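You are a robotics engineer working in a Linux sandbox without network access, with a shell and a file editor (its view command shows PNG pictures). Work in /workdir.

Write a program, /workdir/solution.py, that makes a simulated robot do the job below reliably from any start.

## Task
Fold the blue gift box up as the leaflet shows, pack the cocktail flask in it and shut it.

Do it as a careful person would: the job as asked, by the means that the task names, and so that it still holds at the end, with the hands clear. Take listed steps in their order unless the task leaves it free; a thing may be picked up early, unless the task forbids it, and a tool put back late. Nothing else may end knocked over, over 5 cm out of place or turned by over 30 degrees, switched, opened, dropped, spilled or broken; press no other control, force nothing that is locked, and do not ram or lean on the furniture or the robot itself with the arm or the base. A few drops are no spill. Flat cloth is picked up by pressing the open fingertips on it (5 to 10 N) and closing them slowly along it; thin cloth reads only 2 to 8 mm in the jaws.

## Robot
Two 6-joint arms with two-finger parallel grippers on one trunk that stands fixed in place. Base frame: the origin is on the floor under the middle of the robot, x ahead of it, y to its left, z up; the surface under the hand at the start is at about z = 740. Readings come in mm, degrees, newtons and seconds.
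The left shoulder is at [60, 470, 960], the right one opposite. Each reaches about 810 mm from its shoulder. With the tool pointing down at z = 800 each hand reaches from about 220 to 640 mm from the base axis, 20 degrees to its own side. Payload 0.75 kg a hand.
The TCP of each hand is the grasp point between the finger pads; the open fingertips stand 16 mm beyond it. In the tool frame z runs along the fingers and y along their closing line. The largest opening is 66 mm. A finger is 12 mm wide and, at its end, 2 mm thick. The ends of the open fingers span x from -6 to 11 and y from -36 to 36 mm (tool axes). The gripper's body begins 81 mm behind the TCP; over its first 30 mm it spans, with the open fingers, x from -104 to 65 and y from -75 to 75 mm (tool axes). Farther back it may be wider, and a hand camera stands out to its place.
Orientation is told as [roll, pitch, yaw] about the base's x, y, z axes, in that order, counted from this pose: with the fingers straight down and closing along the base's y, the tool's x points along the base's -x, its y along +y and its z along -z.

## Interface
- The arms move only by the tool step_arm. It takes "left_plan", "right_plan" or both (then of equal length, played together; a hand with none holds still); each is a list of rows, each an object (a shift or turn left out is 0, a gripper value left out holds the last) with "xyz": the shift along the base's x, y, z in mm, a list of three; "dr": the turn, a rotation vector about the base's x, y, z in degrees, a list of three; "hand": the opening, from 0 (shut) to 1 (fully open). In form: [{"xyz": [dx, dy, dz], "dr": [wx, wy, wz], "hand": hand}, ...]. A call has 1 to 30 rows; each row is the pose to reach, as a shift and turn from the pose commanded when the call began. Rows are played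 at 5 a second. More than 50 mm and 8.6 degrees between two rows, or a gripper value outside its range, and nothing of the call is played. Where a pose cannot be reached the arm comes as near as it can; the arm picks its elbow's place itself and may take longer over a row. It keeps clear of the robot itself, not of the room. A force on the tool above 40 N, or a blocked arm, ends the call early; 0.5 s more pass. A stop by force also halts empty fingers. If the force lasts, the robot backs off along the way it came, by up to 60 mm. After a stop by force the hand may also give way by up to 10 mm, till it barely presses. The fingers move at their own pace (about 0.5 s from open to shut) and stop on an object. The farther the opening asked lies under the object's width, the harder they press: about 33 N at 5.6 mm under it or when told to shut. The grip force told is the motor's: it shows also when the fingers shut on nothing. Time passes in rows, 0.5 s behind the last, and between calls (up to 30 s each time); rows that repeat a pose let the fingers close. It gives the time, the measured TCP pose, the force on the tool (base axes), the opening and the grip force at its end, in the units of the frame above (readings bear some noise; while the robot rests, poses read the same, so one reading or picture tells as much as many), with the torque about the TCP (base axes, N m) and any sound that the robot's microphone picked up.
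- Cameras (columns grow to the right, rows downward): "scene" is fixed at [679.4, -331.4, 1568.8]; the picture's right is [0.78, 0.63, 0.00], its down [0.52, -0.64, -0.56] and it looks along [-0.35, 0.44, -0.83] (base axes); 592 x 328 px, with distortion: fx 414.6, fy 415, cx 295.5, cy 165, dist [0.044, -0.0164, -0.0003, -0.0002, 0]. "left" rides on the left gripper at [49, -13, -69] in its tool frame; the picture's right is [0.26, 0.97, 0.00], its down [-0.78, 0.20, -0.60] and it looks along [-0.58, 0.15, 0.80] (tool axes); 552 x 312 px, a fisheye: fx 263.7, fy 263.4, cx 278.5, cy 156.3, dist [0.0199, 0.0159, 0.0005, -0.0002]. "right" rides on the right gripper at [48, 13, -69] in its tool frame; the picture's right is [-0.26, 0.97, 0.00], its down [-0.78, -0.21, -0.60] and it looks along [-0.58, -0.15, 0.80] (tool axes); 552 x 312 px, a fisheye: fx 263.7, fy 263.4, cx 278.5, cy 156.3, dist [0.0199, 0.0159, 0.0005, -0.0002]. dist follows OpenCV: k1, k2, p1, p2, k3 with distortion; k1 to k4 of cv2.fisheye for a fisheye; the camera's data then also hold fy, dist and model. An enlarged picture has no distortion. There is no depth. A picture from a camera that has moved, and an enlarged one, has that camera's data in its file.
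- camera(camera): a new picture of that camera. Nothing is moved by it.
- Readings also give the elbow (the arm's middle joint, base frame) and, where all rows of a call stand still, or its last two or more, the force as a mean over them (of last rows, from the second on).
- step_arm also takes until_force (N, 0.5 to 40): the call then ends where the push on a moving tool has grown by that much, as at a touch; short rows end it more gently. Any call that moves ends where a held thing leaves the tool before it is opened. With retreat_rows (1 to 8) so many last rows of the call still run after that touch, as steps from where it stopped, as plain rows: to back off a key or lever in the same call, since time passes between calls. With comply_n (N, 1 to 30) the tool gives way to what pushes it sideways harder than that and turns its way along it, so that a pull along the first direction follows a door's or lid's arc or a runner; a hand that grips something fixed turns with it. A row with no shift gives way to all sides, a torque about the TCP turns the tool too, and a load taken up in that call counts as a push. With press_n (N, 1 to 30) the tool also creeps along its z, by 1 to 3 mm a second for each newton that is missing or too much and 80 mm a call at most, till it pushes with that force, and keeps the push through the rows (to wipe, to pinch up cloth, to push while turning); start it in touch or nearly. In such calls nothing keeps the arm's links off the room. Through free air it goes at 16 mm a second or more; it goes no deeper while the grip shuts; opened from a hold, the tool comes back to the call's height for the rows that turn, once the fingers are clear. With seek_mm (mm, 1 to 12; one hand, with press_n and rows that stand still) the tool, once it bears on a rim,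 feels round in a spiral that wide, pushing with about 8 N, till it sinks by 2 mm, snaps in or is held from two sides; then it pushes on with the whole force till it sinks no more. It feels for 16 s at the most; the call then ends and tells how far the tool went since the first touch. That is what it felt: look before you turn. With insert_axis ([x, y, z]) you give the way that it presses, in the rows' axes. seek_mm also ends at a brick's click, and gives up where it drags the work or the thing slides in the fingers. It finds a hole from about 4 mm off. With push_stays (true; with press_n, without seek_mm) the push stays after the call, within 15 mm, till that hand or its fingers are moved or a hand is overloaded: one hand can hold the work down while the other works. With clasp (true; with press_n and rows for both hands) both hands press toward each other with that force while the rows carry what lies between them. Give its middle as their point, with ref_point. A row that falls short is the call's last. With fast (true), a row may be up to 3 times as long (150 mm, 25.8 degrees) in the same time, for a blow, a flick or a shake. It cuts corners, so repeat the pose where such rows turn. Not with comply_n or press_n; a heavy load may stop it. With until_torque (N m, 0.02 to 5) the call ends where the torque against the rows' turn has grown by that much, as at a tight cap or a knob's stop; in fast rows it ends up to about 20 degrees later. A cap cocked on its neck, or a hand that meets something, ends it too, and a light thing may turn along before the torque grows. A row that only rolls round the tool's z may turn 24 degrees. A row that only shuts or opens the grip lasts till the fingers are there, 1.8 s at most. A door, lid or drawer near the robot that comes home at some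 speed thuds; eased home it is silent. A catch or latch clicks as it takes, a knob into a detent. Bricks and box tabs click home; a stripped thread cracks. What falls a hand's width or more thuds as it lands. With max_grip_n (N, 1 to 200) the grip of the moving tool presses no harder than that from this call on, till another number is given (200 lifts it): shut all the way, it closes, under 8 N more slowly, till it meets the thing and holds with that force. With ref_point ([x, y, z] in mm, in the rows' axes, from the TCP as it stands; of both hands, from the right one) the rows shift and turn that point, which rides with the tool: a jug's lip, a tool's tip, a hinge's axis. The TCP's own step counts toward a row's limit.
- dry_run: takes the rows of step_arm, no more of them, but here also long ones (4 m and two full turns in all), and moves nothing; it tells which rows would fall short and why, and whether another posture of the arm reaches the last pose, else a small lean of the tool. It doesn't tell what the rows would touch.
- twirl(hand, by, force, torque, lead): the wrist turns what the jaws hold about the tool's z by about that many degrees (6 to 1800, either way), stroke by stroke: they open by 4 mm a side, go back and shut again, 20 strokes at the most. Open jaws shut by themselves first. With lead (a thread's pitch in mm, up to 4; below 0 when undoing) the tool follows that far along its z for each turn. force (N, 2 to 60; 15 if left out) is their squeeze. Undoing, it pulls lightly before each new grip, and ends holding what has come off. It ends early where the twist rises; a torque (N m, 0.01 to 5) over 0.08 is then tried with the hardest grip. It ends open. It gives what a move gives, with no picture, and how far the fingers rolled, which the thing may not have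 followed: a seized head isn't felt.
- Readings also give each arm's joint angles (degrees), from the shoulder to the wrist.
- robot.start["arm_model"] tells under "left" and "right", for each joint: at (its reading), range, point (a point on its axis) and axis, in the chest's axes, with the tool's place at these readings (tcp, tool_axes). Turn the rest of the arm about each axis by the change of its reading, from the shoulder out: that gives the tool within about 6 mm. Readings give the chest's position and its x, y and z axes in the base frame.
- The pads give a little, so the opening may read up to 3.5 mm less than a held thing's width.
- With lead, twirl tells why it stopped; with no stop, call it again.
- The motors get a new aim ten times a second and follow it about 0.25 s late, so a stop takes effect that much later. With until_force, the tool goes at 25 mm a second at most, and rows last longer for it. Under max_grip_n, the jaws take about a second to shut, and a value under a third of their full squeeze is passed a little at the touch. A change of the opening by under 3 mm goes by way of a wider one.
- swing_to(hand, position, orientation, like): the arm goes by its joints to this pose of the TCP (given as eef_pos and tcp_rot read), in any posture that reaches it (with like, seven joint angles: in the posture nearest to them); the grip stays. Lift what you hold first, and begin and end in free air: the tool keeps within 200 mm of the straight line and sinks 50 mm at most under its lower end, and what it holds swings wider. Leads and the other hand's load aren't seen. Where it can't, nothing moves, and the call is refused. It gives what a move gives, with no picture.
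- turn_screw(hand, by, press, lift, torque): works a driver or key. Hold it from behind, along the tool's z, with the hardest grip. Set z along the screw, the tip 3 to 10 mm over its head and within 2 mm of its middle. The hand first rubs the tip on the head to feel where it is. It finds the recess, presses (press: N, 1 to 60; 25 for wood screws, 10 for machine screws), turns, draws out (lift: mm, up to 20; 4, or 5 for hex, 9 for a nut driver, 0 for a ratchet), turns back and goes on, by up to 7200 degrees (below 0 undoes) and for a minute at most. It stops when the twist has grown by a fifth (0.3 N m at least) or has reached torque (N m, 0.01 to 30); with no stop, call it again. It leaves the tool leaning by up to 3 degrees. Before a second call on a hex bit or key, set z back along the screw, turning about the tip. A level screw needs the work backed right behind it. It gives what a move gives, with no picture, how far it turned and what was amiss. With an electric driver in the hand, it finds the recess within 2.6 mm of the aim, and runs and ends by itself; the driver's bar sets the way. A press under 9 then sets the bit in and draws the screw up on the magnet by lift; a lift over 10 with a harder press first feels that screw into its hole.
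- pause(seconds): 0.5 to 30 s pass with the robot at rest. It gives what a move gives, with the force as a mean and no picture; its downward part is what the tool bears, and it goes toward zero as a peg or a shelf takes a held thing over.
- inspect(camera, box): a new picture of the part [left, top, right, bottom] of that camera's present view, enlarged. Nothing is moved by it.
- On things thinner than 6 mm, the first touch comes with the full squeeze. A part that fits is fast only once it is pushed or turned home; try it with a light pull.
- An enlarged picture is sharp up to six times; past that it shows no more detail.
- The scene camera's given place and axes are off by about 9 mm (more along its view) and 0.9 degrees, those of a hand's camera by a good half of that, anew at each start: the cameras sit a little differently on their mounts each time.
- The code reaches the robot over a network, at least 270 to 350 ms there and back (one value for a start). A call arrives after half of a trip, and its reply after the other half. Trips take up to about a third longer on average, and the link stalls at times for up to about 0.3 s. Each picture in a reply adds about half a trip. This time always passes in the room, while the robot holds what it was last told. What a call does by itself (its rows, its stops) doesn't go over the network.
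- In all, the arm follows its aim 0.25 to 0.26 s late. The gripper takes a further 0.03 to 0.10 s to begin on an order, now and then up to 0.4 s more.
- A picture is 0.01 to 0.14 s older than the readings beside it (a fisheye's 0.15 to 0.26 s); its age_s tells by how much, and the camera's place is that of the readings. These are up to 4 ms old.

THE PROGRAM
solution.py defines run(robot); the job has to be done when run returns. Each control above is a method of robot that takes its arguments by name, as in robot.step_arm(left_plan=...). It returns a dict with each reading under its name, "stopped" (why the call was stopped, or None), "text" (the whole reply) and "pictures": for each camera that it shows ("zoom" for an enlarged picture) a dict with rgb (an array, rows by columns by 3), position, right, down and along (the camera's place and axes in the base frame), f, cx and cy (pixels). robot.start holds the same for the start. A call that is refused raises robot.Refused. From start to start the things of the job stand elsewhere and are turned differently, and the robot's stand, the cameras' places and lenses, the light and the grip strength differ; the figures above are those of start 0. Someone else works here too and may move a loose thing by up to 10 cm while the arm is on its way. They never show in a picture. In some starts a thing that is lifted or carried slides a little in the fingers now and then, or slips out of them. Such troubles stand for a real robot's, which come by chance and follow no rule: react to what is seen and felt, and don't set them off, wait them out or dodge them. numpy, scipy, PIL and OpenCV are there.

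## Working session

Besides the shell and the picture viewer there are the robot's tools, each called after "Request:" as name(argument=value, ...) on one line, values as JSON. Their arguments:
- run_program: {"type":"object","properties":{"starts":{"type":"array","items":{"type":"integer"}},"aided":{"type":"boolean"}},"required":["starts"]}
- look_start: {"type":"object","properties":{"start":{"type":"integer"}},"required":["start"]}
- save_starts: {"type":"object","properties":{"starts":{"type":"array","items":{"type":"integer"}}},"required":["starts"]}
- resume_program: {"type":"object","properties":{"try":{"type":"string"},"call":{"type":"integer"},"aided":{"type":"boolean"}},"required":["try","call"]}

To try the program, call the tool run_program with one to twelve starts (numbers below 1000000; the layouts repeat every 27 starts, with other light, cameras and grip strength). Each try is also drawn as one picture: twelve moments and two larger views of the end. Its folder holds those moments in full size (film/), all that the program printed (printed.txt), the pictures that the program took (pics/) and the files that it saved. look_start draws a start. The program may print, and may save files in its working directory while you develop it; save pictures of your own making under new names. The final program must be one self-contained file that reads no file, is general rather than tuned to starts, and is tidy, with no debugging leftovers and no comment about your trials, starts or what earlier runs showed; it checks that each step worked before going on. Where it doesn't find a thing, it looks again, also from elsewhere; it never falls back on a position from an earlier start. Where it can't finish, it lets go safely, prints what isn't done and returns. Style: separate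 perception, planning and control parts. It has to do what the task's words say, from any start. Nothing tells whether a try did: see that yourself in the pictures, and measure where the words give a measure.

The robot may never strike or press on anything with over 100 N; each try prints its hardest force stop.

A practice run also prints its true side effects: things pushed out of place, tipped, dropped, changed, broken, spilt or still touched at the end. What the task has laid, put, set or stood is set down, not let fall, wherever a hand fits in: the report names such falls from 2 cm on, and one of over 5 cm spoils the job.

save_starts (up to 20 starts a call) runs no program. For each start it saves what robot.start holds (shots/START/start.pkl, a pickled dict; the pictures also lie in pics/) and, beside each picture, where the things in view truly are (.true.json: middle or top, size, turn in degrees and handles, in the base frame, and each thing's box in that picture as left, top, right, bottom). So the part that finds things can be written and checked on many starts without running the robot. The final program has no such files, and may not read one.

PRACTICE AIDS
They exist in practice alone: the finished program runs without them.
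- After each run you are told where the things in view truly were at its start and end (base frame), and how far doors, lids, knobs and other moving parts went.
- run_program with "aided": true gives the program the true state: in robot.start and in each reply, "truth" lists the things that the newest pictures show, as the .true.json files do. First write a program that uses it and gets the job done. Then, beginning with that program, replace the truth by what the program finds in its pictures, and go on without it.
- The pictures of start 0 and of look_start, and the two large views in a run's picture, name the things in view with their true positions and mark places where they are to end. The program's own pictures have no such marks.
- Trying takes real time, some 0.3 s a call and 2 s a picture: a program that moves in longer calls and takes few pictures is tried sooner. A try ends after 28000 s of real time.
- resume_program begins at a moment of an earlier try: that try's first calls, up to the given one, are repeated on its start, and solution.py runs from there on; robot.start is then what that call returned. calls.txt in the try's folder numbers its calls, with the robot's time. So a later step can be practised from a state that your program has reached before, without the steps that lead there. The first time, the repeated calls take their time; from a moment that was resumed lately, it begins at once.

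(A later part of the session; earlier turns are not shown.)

```bash
cd /workdir; cat src/f_job.py
```

```text
# ----------------------------------------------------------------------------
# The job
# ----------------------------------------------------------------------------
STILL, TOUCHED, PUSHED = (3.0, 3.0, 1.2), (6.0, 6.0, 3.0), (14.0, 14.0, 8.0)
LOST, ANYWHERE = (60.0, 60.0, 22.0), (110.0, 110.0, 90.0)
SLIDE_MISSES = ((7, 0, 0), (-7, 0, 0), (0, 0, 3), (0, 0, -3))
PINCH_SLANTS = (2.7, 3.3, 2.4, 3.8, 2.9, 2.0, 3.1)
ROCKS = ((6, 0), (14, 10), (14, -6), (18, 0), (20, 10), (20, -8), (24, 0), (24, 12), (26, 0))


class Worker:
    """What the hands and eyes can do, and what they know of the things."""

    def __init__(self, robot):
        self.rig = Rig(robot)
        self.eyes = Eyes(self.rig)
        self.arms, self.move = self.rig.arms, self.rig.move
        self.box = self.world = self.held = self.picked = None
        self.places, self.drag_force = {}, 11.0

    def things(self):
        return np.vstack([self.box.points(), self.world.points])

    def around(self, hand):
        return np.vstack([self.world.points, self.arms[OTHER[hand]].shape.points])

    def go(self, hand, way, bend=1):
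        self.rig.travel(hand, way, self.things(), bend, max_grip_n=200)

    def watch(self, hand, distance=400.0, azimuth=100.0, elevation=38.0, aim=(0, 0, 45)):
        """Take the hand out of the way, to where its camera sees the box."""
        things = np.vstack([self.box.points(), self.around(hand)])
        way = watch_way(hand, self.box.frame(*aim), things, distance, azimuth, elevation)
        if np.linalg.norm(way.tip - self.arms[hand].tip) > 25:
            self.go(hand, way)

    def look(self, spread=TOUCHED, loose=None):
        """Find the box anew. `loose` gives the creases that may have changed: (expected angle or None, doubt)."""
        standing = [name for name in ("front wall", "back wall") if self.box.angles[name] > 30]
        loose = {**dict.fromkeys(standing + ["lid"] * bool(standing), (None, 2.5)), **(loose or {})}
        guess = self.box.changed({name: angle for name, (angle, _) in loose.items() if angle is not None})
        doubts = {name: doubt for name, (_, doubt) in loose.items()}
        self.box = self.find_box(guess, spread, doubts)

    def find_box(self, guess, spread, doubts):
        """Look where the box should be, then farther round, and at last also from elsewhere."""
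        found = []
        for reach in (spread, LOST, ANYWHERE, ANYWHERE):
            if len(found) == 3:
                for hand in HANDS:
                    if self.idle(hand):
                        self.watch(hand, 500, 130)
            found.append(locate_box(self.eyes.views(guess.points(), 30 + 2 * reach[0]), guess, reach, doubts))
            box, agreeing = max(found, key=lambda pair: pair[1])
            self.note("agreeing %.2f" % found[-1][1])
            if agreeing > 0.66 - 0.06 * len(found):
                return box
        raise Trouble("the box was not found")

    def idle(self, hand):
        return self.arms[hand].load is None and self.arms[hand].shape.distance(self.things()) > 15

    def approach(self, task):
        """Bring the hand to the start of a task, see that the box is still there, and return the option chosen."""
        for _ in range(3):
            option, room = task.best(self.box, self.around(task.hand), 5.0)
            self.note("%s room %.0f" % (option, room))
            if room < -20:
                raise Trouble("the %s hand has no room for its work" % task.hand)
            self.go(task.hand, task.plan(self.box, option)[0][1][0], task.bend)
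            before = self.box.points()
            if not self.held:
                self.look(STILL)
            if np.abs(self.box.points() - before).max() < 12:
                return option
        raise Trouble("the box does not stay in its place")

    def run(self, hand, steps):
        for name, ways in steps:
            for _ in range(3):
                if isinstance(ways, list):
                    done, ways = self.move({hand: ways}, step=12, free=[hand] * (name == "near")), ways[-1:]
                else:
                    done = self.rig.grip(hand, ways)
                self.note(name, hand)
                if "(%s hand): the force" % hand in str(self.rig.reply["stopped"]):
                    raise Trouble("the %s hand met something" % hand)
                if done:
                    break

    def prepare(self, task):
        """Approach a task; its steps, from where the hand then is."""
        option = self.approach(task)
        return task.plan(self.box, option)[bool(self.held):]

    def perform(self, task):
        self.run(task.hand, self.prepare(task))

    def back_off(self, hand, distance=60.0):
        tip, axes = self.arms[hand].goal
        self.move({hand: [Way(tip), Way(tip + 6 * UP), Way(tip + 6 * UP - distance * axes[:, 2])]})

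    def attach(self, hand):
        """From now on the box goes where this hand goes."""
        self.held = hand, *self.arms[hand].pose

    def holding(self, frame=None, lift=0.0, **more):
        """The holding hand's pose with the box in this frame."""
        (_, tip, axes), now = self.held, self.box.frame
        frame = frame or now
        return Way(frame(now.local(tip)) + lift * UP, frame.axes @ now.axes.T @ axes, **more)

    def turned_hold(self, point, rotation, **more):
        """The holding hand's pose, turned about a point of the box's frame."""
        (_, tip, axes), frame = self.held, self.box.frame
        turned = turn(frame.dir(rotation))
        return Way(frame(point) + turned @ (tip - frame(point)), turned @ axes, **more)

    def tilt_front_wall(self, angle):
        way = self.turned_hold(PANELS["front wall"].hinge, (0, angle - self.box.angles["front wall"], 0), push=-14 * UP, rows=3)
        self.held, self.box = (self.held[0], way.tip, way.axes), self.box.changed({"front wall": angle})
        self.move({self.held[0]: way})

    def carry_box(self, target):
        hand, there = self.held[0], self.holding(target, rows=2)
        self.move({hand: [self.holding(lift=3), self.holding(target, lift=3)]}, step=15, swivel=4)
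        self.move({hand: there})
        self.held, self.box = (hand, there.tip, there.axes), self.box.changed(frame=target)
        self.move({hand: self.holding(push=-20 * UP, rest=True, rows=3)})
        self.note("carried", hand)

    def level_box(self):
        """Make up for what the holding hand has given way under its push."""
        hand, tip, axes = self.held
        self.rig.insist(hand, self.arms[hand].tip, axes, push=-20 * UP, times=1)
        self.note("levelled", hand)

    def let_go(self, gap=34.0):
        hand, self.held = self.held[0], None
        self.move({hand: Way(*self.arms[hand].pose, push=-2 * UP, rest=True, rows=2)})
        self.rig.grip(hand, gap, 2)
        self.back_off(hand, 70)


class Job(Worker):
    def stages(self):
        """The parts of the job: what each does, how, and which creases it may change."""
        def wall(name):
            return ("raise the %s wall" % name, partial(self.raise_wall, name),
                    [name + " wall"] + ["%s %s ear" % (hand, name) for hand in HANDS])

        def side(hand):
            return ("fold in the %s ears and raise that side" % hand, partial(self.prepare_side, hand),
                    ["%s %s ear" % (hand, name) for name in ("front", "back")] + list(flap_of(hand)[:3]))

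        return [("find the things", self.survey, []), ("clear the table", self.clear_table, []),
                wall("back"), wall("front"), side("left"), side("right"),
                ("lock the right wall", self.lock_right, flap_of("right")[:3]),
                ("lock the left wall", self.lock_left, flap_of("left")[:3]),
                ("pack the flask", self.pack_flask, []),
                ("fold in the wings of the lid", self.fold_wings, [hand + " lid wing" for hand in HANDS]),
                ("shut the lid", self.shut_lid, ["lid", "tuck flap"])]

    def do(self):
        """Work through the stages, each up to three times; gives what is left undone, and why."""
        stages = self.stages()
        for number, (name, stage, creases) in enumerate(stages):
            for attempt in range(3):
                try:
                    if attempt:
                        self.start_over(creases)
                    stage()
                    break
                except (Trouble, self.rig.robot.Refused) as trouble:
                    reason = str(trouble)
                    self.note("TROUBLE %s" % reason)
                    print("Could not %s at once: %s." % (name, reason))
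                    self.release()
            else:
                return "%s (%s)" % ("; ".join(rest[0] for rest in stages[number:]), reason)
        return None

    def release(self):
        """Lay the flask back if a hand has it, let go of the box and draw both hands away."""
        self.held = None
        for hand, arm in self.arms.items():
            with suppress(Trouble, self.rig.robot.Refused):
                if arm.load is not None:
                    self.put_flask(hand, put_plan(*self.picked), self.picked[0])
                elif self.box and arm.shape.distance(self.box.points()) < 25:
                    arm.restart(arm.command if arm.sure else None)
                    self.move({hand: Way(*arm.pose, push=2 * UP, rest=True, rows=2)})
                    self.rig.grip(hand, min(arm.gap + 22, MAX_GAP))
                    self.back_off(hand, 70)

    def start_over(self, creases):
        """See how the box has come to lie after a stage went wrong."""
        if self.world and self.places:
            for hand in HANDS:
                self.watch(hand)
            self.look(PUSHED, dict.fromkeys(creases, (None, 25)))

    # -- finding everything --------------------------------------------------
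    def survey(self):
        """Find the things roughly, then calibrate arms and cameras on the flat blank and find them well."""
        views = [shot.view for shot in self.eyes.first.values()]
        self.box = search_blank(views)
        self.find_world(views)
        for attempt in range(3):
            for hand in HANDS:
                self.watch(hand, 520)
            shots = [self.eyes.shot(camera) for camera in CAMERAS]
            self.box = search_blank([shot.view for shot in shots] + views)
            for hand in HANDS:
                for way in survey_ways(hand, self.box.frame(50, 0, 0), self.world.fixed, self.arms[OTHER[hand]].shape, attempt + 1):
                    self.go(hand, way)
                    shots.append(self.eyes.shot(hand))
                self.watch(hand, 520)
            shots.append(self.eyes.zoom(self.box.points(), 70))
            mounts, box, agreeing = self.calibrate(shots, search_blank([shot.view for shot in shots]))
            self.note("calibrated %.2f %s" % (agreeing, mounts.numbers))
            if agreeing > 0.55:
                self.eyes.mounts, self.box = mounts, box
                for hand, arm in self.arms.items():
                    arm.calibrate(mounts.builds[hand])
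                if self.find_world([mounts.view(shot) for shot in shots]) > 0.4 - 0.2 * attempt:
                    return
        raise Trouble("the flat box or its leaflet was not found")

    calibrate = staticmethod(calibrate)

    def find_world(self, views):
        """Find the table's edge, the leaflet and the flask; gives how well the leaflet shows."""
        leaflet, shown = search_leaflet(views[:3] + views[3::3])
        flask, seen = search_flask(views)
        standing = np.vstack([self.box.points(["base"]), flask_points(flask)[:45 * (seen > 0.5)]])
        self.world = World(table_outline(views, standing), leaflet, flask if seen > 0.5 else None)
        self.note("leaflet %s %.2f flask %s %.2f" % (leaflet.params(), shown, flask.params(), seen))
        return shown

    def find_flask(self):
        """Look for the flask where it was, then all over the table, also from other sides."""
        for attempt in range(4):
            near = self.world.flask if attempt == 0 else None
            if attempt > 1:
                for hand in HANDS:
                    self.go(hand, watch_way(hand, vec(480, -50, TABLE_Z), np.vstack([self.box.points(), self.around(hand)]),
                                            450, 50 * attempt))
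            area = MAP_CELLS[::20, ::20].reshape(-1, 3) + TABLE_Z * UP
            views = self.eyes.views(flask_points(near) if near else area, 110)
            flask, seen = search_flask(views, near and near.origin)
            self.note("flask seen %.2f" % seen)
            if seen > 0.6:
                self.world = self.world.with_flask(flask)
                return flask
        raise Trouble("the flask was not found")

    # -- the flask -----------------------------------------------------------
    def clear_table(self):
        """Choose where the box will lie for each part of the job, and take the flask out of the way."""
        empty = self.world.with_flask(None)
        self.places = {name: stage.find_place(empty, SLIDE_MISSES * ("wall" in name)) for name, stage in STAGES.items()}
        self.note("places %s" % [place.params() for place in self.places.values()])
        boxes = [Box(place, STAGES[name].work[0][0]) for name, place in self.places.items()]
        boxes += [box.changed(frame=frame) for box, stage in ((self.box, "back wall"), (boxes[0].changed(BACK_UP), "front wall"))
                  for frame in slide_path(box, self.places[stage], empty)]
        self.park_flask(boxes)

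    def park_flask(self, boxes):
        """See that the flask lies clear of these boxes, where the right hand can take it to pack it."""
        tray, ground, margin = Box(self.places["lid"], TRAY), ground_of(boxes), 42.0
        for attempt in range(10):
            flask, world = self.find_flask(), self.world
            packable = packing_grip(flask, tray, np.vstack([world.fixed, tray.raised()]))[1] >= 0
            if packable and flask_margin(flask, ground) > margin - 9:
                return
            things = np.vstack([world.fixed, self.box.raised()])
            hand, (grip, room) = "right", flask_grip("right", flask, things)
            if room >= 2 - attempt:
                place = find_parking(grip, ground, margin, tray, world)
                if place is None:
                    margin -= 12
                    continue
            else:
                hand, (grip, room) = "left", flask_grip("left", flask, things)
                place = room >= 2 - attempt and find_relay(grip, world)
            if not place:
                (hand, *option), room = nudge_move(flask, things)
                if room >= -3:
                    self.run(hand, self.reach_for_flask(hand, lambda flask: nudge_plan(flask, hand, *option)))
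            elif self.pick_flask(hand, grip):
                self.put_flask(hand, put_plan(place, *grip), place)
            self.watch(hand, 520)
        raise Trouble("the flask could not be brought to a good place")
< truncated lines 295-352 >
...  name, ear = wall + " wall", "left %s ear" % wall
        for slant in PINCH_SLANTS:
            if self.box.angles[name] > 66:
                return
            self.place_box(name)
            if self.box.angles[ear] < 12 and self.box.angles[name] < 12:
                lifted = self.pinch_ear(wall, slant)
                self.watch("left", 300)
                self.look(TOUCHED, {ear: (22 * lifted, 6)})
                if self.box.angles[ear] < 12:
                    continue
            self.fold_wall(wall)
            self.watch("left")
            self.box = self.box.changed({name: 78})
            self.look(PUSHED, {name: (78, 20), ear: (-20, 20), "right %s ear" % wall: (0, 15)})
        raise Trouble("the %s did not stay up" % name)

    def place_box(self, name):
        """Slide the box until it lies well for this stage."""
        stage, target = STAGES[name], self.places[name]

        def lacking():
            return stage.room(target, self.world) - stage.room(self.box.frame, self.world)

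        for attempt in range(9):
            if lacking() <= max(1, attempt - 2):
                return
            path = slide_path(self.box, target, self.world)
            move = slide_move(self.box, path, self.world)
            if move is None:
                break
            hand, option, count = move
            self.watch(OTHER[hand], 520)
            slid = self.slide(hand, option, path[:count])
            expected = self.box.points()
            self.watch(hand)
            self.look(PUSHED)
            if slid and np.linalg.norm(self.box.points() - expected, axis=1).mean() > 60:
                self.drag_force = min(self.drag_force + 3, 17)
        if lacking() > 8:
            raise Trouble("the box could not be slid to a good place")

    def slide(self, hand, option, path):
        """Press two fingertips on the card and take the box along; True if the hand went all the way."""
        arm, push, slid = self.arms[hand], -self.drag_force * UP, False
        self.perform(Task(hand, press_plan, [option], enough=0))
        if np.abs(wrap(self.box.frame.params() - path[0].params())).max() < 15:
            ways = [press_plan(self.box.changed(frame=frame), hand, *option)[-1][1][0] for frame in path[1:]]
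            slid = self.move({hand: [Way(vec(*way.tip[:2], arm.tip[2]), way.axes, push=push) for way in ways]}, step=15)
            self.note("dragged %.0f" % self.drag_force, hand)
            if slid:
                self.rig.insist(hand, vec(*arm.goal[0][:2], arm.tip[2]), arm.goal[1], push=push, most=14)
                self.move({hand: Way(*arm.pose, push=-3 * UP, rest=True, rows=3)})
            else:
                self.drag_force = max(self.drag_force - 4, 3)
            reached = np.argmin([np.abs(turn_of(way.axes @ arm.pose[1].T)).max() + np.linalg.norm(way.tip - arm.tip) for way in ways])
            self.box = self.box.changed(frame=path[reached + 1])
            self.note("slid to %s" % self.box.frame.params(), hand)
        self.back_off(hand)
        return slid

    def pinch_ear(self, wall, slant, force=23.0):
        """Press one finger before the ear's crease, close the other on its edge and tilt the hand."""
        arm, steps = self.arms["left"], self.prepare(pinch_task(wall))
        pinch = Pinch(self.box, "left", wall)
        way, inner = pinch.way, pinch.inner
        self.run("left", steps[:-1])
        self.move({"left": [way(slant + 0.3, inner, 4), way(slant, inner, 3, rest=True),
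                            way(slant, inner, 3, force=force, rest=True, rows=3)]}, step=4)
        self.note("down", "left")
        self.move({"left": way(slant, inner + 1, 3, 63, force, gap=40, rest=True, rows=5)}, max_grip_n=9)
        inner = pinch.along(arm)
        self.note("shut %.1f" % inner, "left")
        for lean in (3, 18, 28, 40, pinch.tilt):
            self.move({"left": way(-lean, inner, 3.5, arm.gap - 0.5, force * (1 - lean / 150))}, swivel=2.5)
            self.note("tilt %d" % lean, "left")
            if arm.gap < 41:
                break
        span = arm.gap
        self.move({"left": [way(-lean, inner, 5, span, gap=span + 3.5, rows=2), way(-lean, inner, 14, span, gap=MAX_GAP),
                            way(-lean / 2, inner, 70, span)]}, max_grip_n=200)
        return lean >= 40

    def fold_wall(self, wall):
        """The right hand holds the base down while the left raises the wall by its ear."""
        self.perform(hold_task(wall))
        self.rig.bear("right", 18)
        self.attach("right")
        self.approach(wall_task(wall))
        steps = wall_plan(self.box, "left", wall)
        self.run("left", steps[1:5])
        gripped = self.arms["left"].gap > 0.8
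        if gripped:
            self.move({"left": steps[5][1]})
            self.box = self.box.changed({wall + " wall": 72})
        self.held = None
        self.back_off("right", 110)
        self.watch("right")
        if gripped:
            self.move({"left": steps[6][1]})
            self.note("over", "left")
            self.rig.call("pause", seconds=15)
            self.move({"left": steps[7][1]})
            self.move({"left": steps[8][1]})
        else:
            self.rig.grip("left", 45)
            self.run("left", steps[:1])

    # -- ears and side walls -------------------------------------------------
    def prepare_side(self, hand):
        """With the other hand on the front wall, fold this side's ears in and raise its flap."""
        self.take_front_wall(OTHER[hand], self.places[hand + " flap"])
        for wall in ("front", "back"):
            self.fold_ear(hand, wall)
        self.raise_flap(hand)
        if hand == "left":
            self.let_go()
            self.watch("right")
            self.look(TOUCHED, {"front wall": (None, 5), "back wall": (None, 4)})

    def take_front_wall(self, hand, target):
        """Grip the front wall from above and carry the box to the target."""
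        there, holding = self.box.changed(frame=target), front_hold_task(hand)
        task = front_grip_task(hand)
        task.options = sorted(task.options, key=lambda option: -min(holding.room(there, self.world.points, option, 4),
                                                                    task.room(self.box, self.world.points, option, 4)))[:1]
        self.perform(task)
        self.expect_grip(hand, 0.8, "the front wall")
        self.attach(hand)
        self.tilt_front_wall(76)
        self.carry_box(target)
        self.look(TOUCHED, {"back wall": (None, 5), **{"%s %s ear" % (OTHER[hand], wall): (None, 8) for wall in ("front", "back")}})

    def expect_grip(self, hand, least, what):
        if self.arms[hand].gap < least:
            raise Trouble("the %s hand missed %s" % (hand, what))

    def fold_ear(self, hand, wall):
        name = "%s %s ear" % (hand, wall)
        for _ in range(4):
            if self.box.angles[name] > 66:
                return
            self.perform(ear_task(hand, wall))
            self.watch(hand, 280)
            self.look(TOUCHED, {name: (78, 15), "back wall": (None, 6)})
        raise Trouble("the %s did not stay in" % name)

    def raise_flap(self, hand):
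        """Tip the box so that a finger gets under the side flap, raise the flap and crease it over the ears."""
        holder, names, left = self.held[0], flap_of(hand), hand == "left"
        for _ in range(4):
            if self.box.angles[names[0]] > 30:
                return
            steps = self.prepare(side_task(hand, SideFlap.raising))
            tipped = self.turned_hold(vec(0, -194 if left else 90, 0), (7 if left else -10, 0, 0), rows=3)
            self.move({holder: [self.holding(rows=2), tipped]})
            self.note("tipped", holder)
            self.run(hand, steps[:2])
            self.move({holder: [self.holding(rows=4), self.holding(push=-18 * UP, rows=2)], hand: steps[2][1]})
            self.run(hand, steps[3:])
            self.box = self.box.changed(flap_angles(hand, 48, 34, 15))
            self.watch(hand, 330, 125)
            self.look(TOUCHED, {names[0]: (48, 15), names[1]: (34, 8), names[2]: (15, 8), "back wall": (None, 6)})
        raise Trouble("the %s side did not stay up" % hand)

    def take_side_wall(self, hand):
        """Grip a locked side wall from above."""
        self.perform(side_grip_task(hand))
        self.expect_grip(hand, 5, "the side wall")
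        self.attach(hand)

    def lock_right(self):
        """Roll the right inner wall in while the left hand holds the back wall upright."""
        if not self.held:
            self.take_front_wall("left", self.places["right flap"])
        steps = self.prepare(side_task("right", SideFlap.rolling))
        self.run("right", steps[:1])
        self.tilt_front_wall(93)
        self.let_go()
        self.box = self.box.changed({"front wall": 84})
        self.perform(draw_task("left"))
        self.box = self.box.changed({"back wall": 91})
        self.attach("left")
        self.roll_side("right", steps[1:])
        self.let_go()
        self.box = self.box.changed({"back wall": 87, "front wall": 87})
        self.watch("left")
        self.attach("right")
        self.look(TOUCHED, {"back wall": (87, 3), "lid": (None, 4)})

    def lock_left(self):
        """Roll the left inner wall in while the right hand holds the locked wall."""
        if not self.held:
            self.take_side_wall("right")
        self.carry_box(self.places["left roll"])
        self.level_box()
        self.look(TOUCHED, {name: (None, 5) for name in flap_of("left")[:2]})
        self.roll_side("left", self.prepare(side_task("left", SideFlap.rolling)))
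        self.let_go(24)
        self.watch("right")
        self.attach("left")
        self.look(TOUCHED, {"back wall": (87, 3), "lid": (None, 4)})
        self.carry_box(self.places["lid"])
        self.let_go(24)
        self.watch("left")
        self.look(TOUCHED, {"back wall": (87, 3), "lid": (None, 4)})

    def roll_side(self, hand, steps):
        """Curl the raised flap over the ears, squeeze it and rock it downward until the tab clicks into its slot."""
        frame, clicks = self.box.frame, self.rig.clicks
        self.run(hand, steps + [("shut", 0)])
        tip, axes = frame(frame.local(self.arms[hand].tip)[0], SIDE[hand] * 85, 16), steps[-1][1][-1].axes
        for force, lean in ROCKS:
            if self.rig.clicks > clicks:
                break
            self.move({hand: Way(tip, turn(frame.dir(SIDE[hand] * lean, 0, 0)) @ axes, push=-force * UP, rows=3)})
            self.note("rock %d %d" % (force, lean), hand)
        self.move({hand: Way(tip, axes, push=-12 * UP, rest=True, rows=2)})
        if self.rig.clicks == clicks:
            raise Trouble("the tab of the %s wall did not click" % hand)
        self.box = self.box.changed(flap_angles(hand, 90, 85, 95, 90, 90))

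    # -- the lid -------------------------------------------------------------
    def fold_wings(self):
        """Fold each wing in while the other hand holds the box by its side wall."""
        for hand in HANDS[::-1]:
            name = hand + " lid wing"
            for _ in range(4):
                if self.box.angles[name] > 87:
                    break
                if not self.held:
                    self.take_side_wall(OTHER[hand])
                    self.carry_box(self.places["lid"])
                    self.look(TOUCHED, {"back wall": (None, 3), "lid": (None, 4)})
                self.fold_wing(hand)
                self.box = self.box.changed({name: 94})
                self.watch(hand, 330, 140, aim=(30, SIDE[hand] * 30, 105))
                self.look(TOUCHED, {name: (94, 12), "back wall": (86, 4), "lid": (None, 4)})
            if self.box.angles[name] < 83:
                raise Trouble("the %s did not stay in" % name)
            if self.held:
                self.let_go(30)
                self.watch(OTHER[hand])
                self.look()

    def fold_wing(self, hand):
        """Push a wing of the lid round, harder where the hand falls behind, and squeeze it flat."""
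        arm, force = self.arms[hand], 2.0
        option = self.approach(wing_task(hand))
        wing = Wing(self.box, hand, *option)
        steps = wing.plan()
        self.run(hand, steps[1:2])
        for angle in wing.SWEEP:
            way, normal = wing.on(angle, force), wing.normal(angle)
            self.run(hand, [("wing", [way])])
            force = np.clip(force + 0.8 * (way.tip - arm.tip) @ normal * arm.stiffness(normal), 2.0, 6.0)
        self.run(hand, steps[3:])

    def shut_lid(self):
        """While the right hand keeps the box from sliding, the left leads the tuck flap in and presses the lid down."""
        if self.lid_is_shut():
            return
        if self.box.angles["tuck flap"] < 44:
            self.fold_tuck()
        self.perform(backstop_task("right"))
        option = self.approach(lid_task())
        if not self.tuck_is_inside():
            self.lead_tuck_in(option)
        self.run("left", Closing(self.box, *option).pressing())
        self.box = self.box.changed({"lid": 88, "tuck flap": 90})
        self.watch("left")
        self.back_off("right")
        self.watch("right")
        self.rig.call("pause", seconds=3)
        self.look(PUSHED, {"lid": (85, 15), "back wall": (90, 2)})
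        if not self.lid_is_shut():
            raise Trouble("the lid did not stay shut")

    def lid_is_shut(self):
        return self.box.lid_angle() > 84

    def tuck_is_inside(self):
        edge = self.box.frame.local(self.box.place("tuck flap", (246, 0, CARD / 2)))
        return edge[0] > -55 and edge[2] < 51

    def fold_tuck(self):
        self.perform(tuck_task("left"))
        self.box = self.box.changed({"lid": 11, "tuck flap": 58})
        self.watch("left")
        self.watch("right", 300, 95, 22, (0, -30, 95))
        self.look(PUSHED, {"tuck flap": (58, 10), "back wall": (90, 2), "lid": (11, 8)})

    def lead_tuck_in(self, option):
        """Bend the tuck flap, see how it lies on the finger, and steer it behind the front wall."""
        def seen(lid, tuck):
            self.look(TOUCHED, {"lid": (lid - 4, 9), "tuck flap": (tuck + 2, 12), "back wall": (91, 1)})
            return Closing(self.box, *option)

        self.run("left", Closing(self.box, *option).bending())
        closing = seen(*Closing.ENTRY[0])
        if self.box.angles["tuck flap"] < 85:
            raise Trouble("the tuck flap slipped off the finger")
        outside = np.clip(closing.offset(self.arms["left"].goal[0]), -7, 1)
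        for attempt in range(3):
            self.run("left", closing.entering(outside - 3 * attempt))
            closing = seen(*Closing.ENTRY[-1])
            if self.tuck_is_inside():
                return
        self.run("left", closing.entering(outside)[:1])
        raise Trouble("the tuck flap did not go behind the front wall")


def run(robot):
    undone = Job(robot).do()
    if undone:
        print("Not done:", undone)
```

```bash
cd /workdir; sed -n 290,356p src/f_job.py; cat devtools.py; cat tmp/q1.py | head -40; ls runs | tail -15; ls runs/081_start11
```

```text
                    self.run(hand, self.reach_for_flask(hand, lambda flask: nudge_plan(flask, hand, *option)))
            elif self.pick_flask(hand, grip):
                self.put_flask(hand, put_plan(place, *grip), place)
            self.watch(hand, 520)
        raise Trouble("the flask could not be brought to a good place")

    def reach_for_flask(self, hand, maker):
        """Go to the start of the plan that maker(flask) gives; that plan after a close look, or none if the flask has moved."""
        before = self.world.flask
        self.go(hand, maker(before)[0][1][0])
        flask = self.find_flask()
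        self.note("flask at %s" % flask.params())
        return maker(flask) if np.abs(flask_points(flask) - flask_points(before)).max() < 20 else []

    def pick_flask(self, hand, grip):
        arm, plan = self.arms[hand], self.reach_for_flask(hand, lambda flask: pick_plan(flask, *grip))
        self.run(hand, plan)
        if plan and self.has_flask(hand):
            tip, axes = plan[2][1][0].tip, plan[2][1][0].axes
            arm.load, self.picked = (flask_points(self.world.flask) - 12 * UP - tip) @ axes, (self.world.flask, *grip)
            self.world = self.world.with_flask(None)
            return True
        self.rig.grip(hand, MAX_GAP)
        return False

    def has_flask(self, hand):
        return abs(self.arms[hand].gap - FLASK_SIZE[1]) < 5

    def put_flask(self, hand, plan, place=None):
        try:
            self.go(hand, plan[0][1][0])
        except Trouble:
            if self.has_flask(hand):
                raise
        kept = self.has_flask(hand)
        self.run(hand, plan[1:] if kept else [("free", MAX_GAP)])
        self.arms[hand].load, self.world = None, self.world.with_flask(place if kept else None)
        return kept

    def pack_flask(self):
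        for _ in range(4):
            self.look(STILL)
            self.park_flask([self.box])
            (lean, flip), _ = packing_grip(self.world.flask, self.box, np.vstack([self.world.fixed, self.box.raised()]))
            if self.pick_flask("right", (lean, 0, 0, flip)):
                self.put_flask("right", pack_plan(self.box, lean, flip))
            self.watch("right")
            self.look()
            if self.flask_is_packed():
                return
        raise Trouble("the flask is not in the box")

    def flask_is_packed(self):
        self.watch("right", 300, 160)
        flask, seen = search_flask(self.eyes.views(self.box.points(["base"]), 60), self.box.frame.origin, CARD)
        corners = self.box.frame.local(flask_points(flask))
        self.note("packed %s %.2f" % (np.abs(corners).max(0), seen))
        self.watch("right")
        return seen > 0.4 and np.all(np.abs(corners[:, :2]) < (56, 86))

    # -- front and back wall -------------------------------------------------
    def raise_wall(self, wall):
        name, ear = wall + " wall", "left %s ear" % wall
        for slant in PINCH_SLANTS:
            if self.box.angles[name] > 66:
                return
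            self.place_box(name)
import os,time,traceback,io,copy
L,R='left','right'
def dump(o,f):
    try: f.write(pickle.dumps(o));f.close()
    except Exception as e: say('DUMP FAILED',e)
def tangles(r): return {t['name'][14:]:t['now'] for t in r.get('truth',[]) if 'now' in t}
def tthing(r,n):
    for t in r.get('truth',[]):
        if t['name']==n: return t
MID={'base':(0,0),'back wall':(77,0),'front wall':(-76.8,0),'lid':(152.3,0),'tuck flap':(224.3,0)}
for _n,_s in SIDE.items():
    for _k,_v in{'back ear':(75.6,107.15),'front ear':(-75.7,107.15),'inner wall':(0,170.9),'lid wing':(153.4,95.25),'outer wall':(0,114.05),'wall top':(0,142.9)}.items(): MID[_n+' '+_k]=(_v[0],_s*_v[1])
class TRUE: angles={};frame=None;tilt=0;flask=None;last={};out=None
def absorb(r):
    old=TRUE.frame;absorb0(r)
    if TRUE.frame is not old: TRUE.frame=gauged(TRUE.frame)
def gauged(f):
    g=getattr(TRUE,'gauge',None)
    return Frame(*g[1](g[0].local(f.origin))[:2],wrap(f.heading+g[1].heading-g[0].heading)) if g else f
def absorb0(r):
    TRUE.angles.update(tangles(r));t=tthing(r,'blue gift box');f=tthing(r,'cocktail flask')
    if f: TRUE.flask=f
    if not t: return
    TRUE.frame=Frame(*t['centre'][:2],wrap(t['yaw']+90));TRUE.tilt=t['tilt']
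    T={t['name'][14:] or 'base':t['centre'] for t in r['truth'] if t['name'].startswith('blue') and 'centre' in t}
    b0=Box(Frame(0,0,0),TRUE.angles);ks=[k for k in T if k in MID]
    if len(ks)<4 or TRUE.tilt>2: return
    a=np.array([b0.place(k,(*MID[k],1.5))[:2] for k in ks]);b=np.array([T[k][:2] for k in ks],float)
    th=np.angle(((b-b.mean(0))@[1,1j]*np.conj((a-a.mean(0))@[1,1j])).sum())
    TRUE.frame=Frame(*(b.mean(0)-rot_z(th)[:2,:2]@a.mean(0)),np.degrees(th))
def tbox(): return Box(TRUE.frame,TRUE.angles)
def abbr(k): return ''.join(w[0] for w in k.split())
_take=Rig.take
def _dtake(g,r):
    absorb(r);g.t=r.get('t',getattr(g,'t',0));g.ncalls=getattr(g,'ncalls',-1)+1;return _take(g,r)
Rig.take=_dtake
def say(*a):
    if TRUE.out is None: TRUE.out=open('log.txt','a')
    print(*a,file=TRUE.out,flush=True)
def _note(j,t,h=None):
    if t.startswith('agreeing') and float(t.split()[1])>=.7: return
    g=j.rig;r=g.reply;F=TRUE.frame or j.box.frame;s=''
    if h: A=g.arms[h];s='%s %s e%s %.1f F%s g%.1f'%(h[0],F.local(A.tip).round(),F.local(A.tip)-F.local(A.goal[0]),np.linalg.norm(turn_of(A.pose[1]@A.goal[1].T)),(A.force@F.axes).round(),A.gap);s+='/%.1f'%r.get(h+'_finger_force',0) if TRUE.__dict__.get('stage')=='shut_lid' else '';s+=' Q%s'%np.degrees(A.q-A.q_goal).round() if np.abs(A.q-A.q_goal).max()>.1 else ''
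    now={abbr(k):round(v) for k,v in TRUE.angles.items()};ch=[]
    if TRUE.frame: now.update(x=round(F.origin[0]),y=round(F.origin[1]),h=round(F.heading),t=TRUE.tilt)
        if abs(v-TRUE.last.get(k,0))>1: ch.append('%s=%d'%(k,v));TRUE.last[k]=v
    say('%d %s'%(g.ncalls,t),s,*ch,r.get('stopped') or '',*[l for l in r['text'].split('\n') if 'sound' in l or 'heard' in l or 'short' in l])
Worker.note=_note
_Shot=Shot.__init__
def _shot(s,camera,picture,arm=None):
    _Shot(s,camera,picture,arm);s.raw=dict(camera=camera,lens=s.view.lens,png=cv2.imencode('.png',picture['rgb'])[1],position=s.position,axes=s.axes,q=getattr(s,'q',None));s.view.raw=s.raw
Shot.__init__=_shot
def unraw(d):
    s=Shot(d['camera'],{**d['lens'],'rgb':cv2.imdecode(d['png'],1)});s.position,s.axes,s.q=d['position'],d['axes'],d['q'];s.view.rgb=cv2.imdecode(d['png'],1);return s
def pack(b): return b.frame.params(),dict(b.angles)
def unpack(p): return Box(Frame(*p[0]),p[1])
def diff(a,b,names=()):
    d=a.frame.params()-b.frame.params();d[2]=wrap(d[2]);return '%s '%d+' '.join('%s%+.0f'%(abbr(k),a.angles[k]-b.angles[k]) for k in PANELS if k in names or abs(a.angles[k]-b.angles[k])>12)
MODE=dict(truth=False,pin=False)
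_views=Eyes.views
def _dviews(e,*a,**k):
    e.last=_views(e,*a,**k);return e.last
Eyes.views=_dviews
_find=Worker.find_box
def _dfind(j,guess,spread,doubts):
    t=time.process_time();mock=type(j.rig.robot).__name__=='Mock'
    if mock: return guess.changed({"lid":guess.angles["lid"]+4}) if doubts.get("tuck flap")==12 else guess
    box=_find(j,guess,spread,doubts);T=tbox() if TRUE.frame else box
    dump(dict(shots=[v.raw for v in j.eyes.last],mounts=j.eyes.mounts.numbers,guess=pack(guess),spread=spread,doubts=doubts,true=pack(T),found=pack(box),tilt=TRUE.tilt,arms={h:(a.q+a.offset,a.gap) for h,a in j.arms.items()}),open('look_%03d.pkl'%j.rig.ncalls,'wb'))
    j.note('LOOK %s %s %.1fs'%(''.join(v.raw['camera'][0] for v in j.eyes.last),diff(box,T,doubts) if TRUE.frame else (box.frame.params(),{abbr(k):round(box.angles[k]) for k in doubts}),time.process_time()-t))
    return T if MODE['truth'] else box
Worker.find_box=_dfind
def _dcal(shots,box):
    dump(dict(shots=[s.raw for s in shots],box=pack(box),true=TRUE.frame and pack(tbox())),open('cal.pkl','wb'))
    r=calibrate(shots,box)
    if TRUE.frame: say('free cal',diff(r[1],tbox()),r[2],r[0].numbers)
    if TRUE.frame and not MODE['pin'] and r[2]>.55 and not hasattr(TRUE,'gauge'): TRUE.gauge=TRUE.frame,r[1].frame;TRUE.frame=gauged(TRUE.frame)
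    return calibrate(shots,tbox(),(.1,.1,.05)) if MODE['pin'] and TRUE.frame else r
Job.calibrate=staticmethod(_dcal)
_ff=Job.find_flask
def _dff(j):
    if type(j.rig.robot).__name__=='Mock': return j.world.flask
    f=_ff(j);dump(dict(shots=[v.raw for v in j.eyes.last],mounts=j.eyes.mounts.numbers,true=TRUE.flask),open('flask_%03d.pkl'%j.rig.ncalls,'wb'))
    if TRUE.flask: d=f.params()-gauged(Frame(*TRUE.flask['centre'][:2],TRUE.flask['yaw'])).params();d[2]=wrap(d[2]);j.note('FLASK %s err %s'%(f.params(),d))
    return f
Job.find_flask=_dff
def state(j):
    return dict(arms={h:{k:v for k,v in vars(a).items() if k!='build'} for h,a in j.arms.items()},box=pack(j.box),held=j.held,places={k:p.params() for k,p in j.places.items()},mounts=j.eyes.mounts.numbers,first={k:s.raw for k,s in j.eyes.first.items()},
        world=(j.world.outline,j.world.leaflet.params(),j.world.flask and j.world.flask.params()),gauge=[f.params() for f in getattr(TRUE,'gauge',())],true=dict(TRUE.angles),n=j.rig.ncalls)
def checkpoint(name):
    f=getattr(Job,name)
    def g(j,*a):
        tag='_'.join([name,*[str(x) for x in a if isinstance(x,str)]])
        if j.box: dump(state(j),open('ck_%03d_%s.pkl'%(j.rig.ncalls,tag),'wb'))
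        say('== %s call %d t=%.0f'%(tag,j.rig.ncalls,j.rig.t));TRUE.stage=tag;return f(j,*a)
    setattr(Job,name,g)
for _n in 'survey clear_table raise_wall prepare_side raise_flap lock_right lock_left pack_flask fold_wings shut_lid'.split(): checkpoint(_n)
def resume(robot,run,call):
    d=pickle.load(open(glob.glob('/workdir/runs/%s*/ck_%03d_*.pkl'%(run,call))[0],'rb'));j=Job.__new__(Job);TRUE.angles.update(d['true']);TRUE.gauge=[Frame(*p) for p in d.get('gauge',())]
    j.rig=Rig(robot);j.rig.ncalls=d['n'];j.arms,j.move=j.rig.arms,j.rig.move;j.eyes=Eyes.__new__(Eyes);j.eyes.rig=j.rig;j.eyes.mounts=Mounts(d['mounts']);j.eyes.first={k:unraw(v) for k,v in d['first'].items()}
    for h,a in j.arms.items(): vars(a).update(d['arms'][h]);a.build=j.eyes.mounts.builds[h]
    j.box,j.held,j.places=unpack(d['box']),d['held'],{k:Frame(*p) for k,p in d['places'].items()};w=d['world'];j.world=World(w[0],Frame(*w[1]),None if w[2] is None else Frame(*w[2]));return j
def attempt(f):
    t=time.time()
    try: r=f() or 'DONE'
    except Exception as e: say(traceback.format_exc());r='%s: %s'%(type(e).__name__,e)
    say('END',r);print(getattr(TRUE,'stage',''),r,'%.0f s real'%(time.time()-t))
def why(hand,plan,box,other=None,bend=1,lim=6,skip=()):
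    q=None;gap=0
    for name,ways in plan:
        for w in ways if isinstance(ways,list) else []:
            q=posture(hand,w.tip,w.axes,bend) if q is None else inverse(hand,w.tip,w.axes,q)
            if q is None: print(name,'unreachable');continue
            gap=gap if w.gap is None else w.gap;sh=Shape(hand,q,gap);d={abbr(k):sh.distance((lambda p:p[p[:,2]>748])(box.points([k]))) for k in PANELS if not any(u in k for u in skip)}
            d['rob']=sh.distance_to_robot()-10;d['j']=joint_room(q)+3;d['tab']=sh.points[(sh.points-sh.tip)@sh.axes[:,2]<-31][:,2].min()-743
            if other: d['arm']=sh.distance_to_arm(other)
            if min(d.values())<lim: print('  ',name,{k:round(v) for k,v in d.items() if v<lim},np.degrees(q).round() if d['j']<lim else '')

_play=Rig.play
def _dplay(g,rows,free,**o):
    b={h:a.bias.copy() for h,a in g.arms.items()};r=_play(g,rows,free,**o)
    big=[h for h in rows if h in free and r and np.linalg.norm(g.arms[h].tip-g.arms[h].goal[0])>13]
    if big or not r and not g.reply['stopped']: say(g.ncalls,'ODD',big,[np.degrees(g.arms[h].q-g.arms[h].q_goal).round() for h in big],' / '.join(l for l in g.reply['text'].split('\n') if not l.startswith(('left_','right_','chest','t:')))[:400])
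    return r
Rig.play=_dplay
exec(open('/workdir/dev.py').read())
def ck(run,call):
    d=pickle.load(open(glob.glob('/workdir/runs/%s/ck_%03d_*.pkl'%(run,call))[0],'rb'));w=d['world']
    return unpack(d['box']),World(w[0],Frame(*w[1]),None if w[2] is None else Frame(*w[2])),{k:Frame(*p) for k,p in d['places'].items()},Mounts(d['mounts']),d
if __name__=='__main__':
    box,world,places,m,d=ck('077_start2',135)
    print(box.frame.params(),{k:round(v) for k,v in box.angles.items() if abs(v)>3})
    path=slide_path(box,places['front wall'],world);print([p.params() for p in path])
    for hand,y in product(HANDS,(186,-186)):
        print(hand,y,'support',world.support([box.frame(dx,y,0) for dx in(-50,50)]))
        for lean in (0,15,-15,30,-30,-42):
            for az in (90,-90):
                o=(0,y,(0,lean,az),66,13)
                print('  ',lean,az,[round(plan_room(hand,press_plan(box.changed(frame=f),hand,*o),np.vstack([box.changed(frame=f).raised(),world.points]))) for f in path])
    box,world,places,m,d=ck('077_start3',49)
    b=Box(Frame(306,75,15),{'left back ear':26})
    q=None
    for n,ways in wall_plan(b,'left','back'):
        for w in ways[::2]:
            q=posture('left',w.tip,w.axes) if q is None else inverse('left',w.tip,w.axes,q)
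            print(n,w.tip,np.degrees(q-m.builds['left'].offset),round(joint_room(q),1))
    print(np.degrees([JOINT_MIN,JOINT_MAX,SAFE_MIN,SAFE_MAX]))
078_start18
079_start18
080_start18
081_start1
081_start11
081_start12
081_start15
081_start17
081_start20
081_start21
081_start23
081_start24
081_start26
081_start6
081_start8
cal.pkl
calls.txt
ck_046_clear_table.pkl
ck_083_raise_wall_back.pkl
ck_256_raise_wall_front.pkl
ck_321_prepare_side_left.pkl
ck_355_raise_flap_left.pkl
ck_378_prepare_side_right.pkl
ck_412_raise_flap_right.pkl
ck_428_lock_right.pkl
ck_460_lock_left.pkl
ck_497_pack_flask.pkl
ck_580_pack_flask.pkl
ck_670_fold_wings.pkl
ck_748_shut_lid.pkl
film
film.png
flask_049.pkl
flask_053.pkl
flask_066.pkl
flask_070.pkl
flask_083.pkl
flask_503.pkl
flask_507.pkl
flask_523.pkl
flask_527.pkl
flask_543.pkl
flask_547.pkl
flask_563.pkl
flask_567.pkl
flask_586.pkl
flask_590.pkl
flask_606.pkl
flask_610.pkl
flask_626.pkl
flask_630.pkl
flask_646.pkl
flask_650.pkl
log.txt
look_087.pkl
look_099.pkl
look_104.pkl
look_116.pkl
look_120.pkl
look_132.pkl
look_136.pkl
look_148.pkl
look_152.pkl
look_164.pkl
look_168.pkl
look_180.pkl
look_184.pkl
look_196.pkl
look_200.pkl
look_213.pkl
look_217.pkl
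look_232.pkl
look_236.pkl
look_256.pkl
look_261.pkl
look_273.pkl
look_277.pkl
look_292.pkl
look_297.pkl
look_321.pkl
look_325.pkl
look_335.pkl
look_345.pkl
look_355.pkl
look_371.pkl
look_378.pkl
look_382.pkl
look_392.pkl
look_402.pkl
look_412.pkl
look_428.pkl
look_438.pkl
look_460.pkl
look_467.pkl
look_487.pkl
look_497.pkl
look_500.pkl
look_512.pkl
look_520.pkl
look_532.pkl
look_540.pkl
look_552.pkl
look_560.pkl
look_572.pkl
look_580.pkl
look_583.pkl
look_595.pkl
look_603.pkl
look_615.pkl
look_623.pkl
look_635.pkl
look_643.pkl
look_665.pkl
look_674.pkl
look_683.pkl
look_702.pkl
look_709.pkl
look_713.pkl
look_722.pkl
look_741.pkl
look_748.pkl
look_752.pkl
look_769.pkl
look_773.pkl
look_780.pkl
look_786.pkl
look_791.pkl
look_805.pkl
pics
printed.txt
solution.py
```

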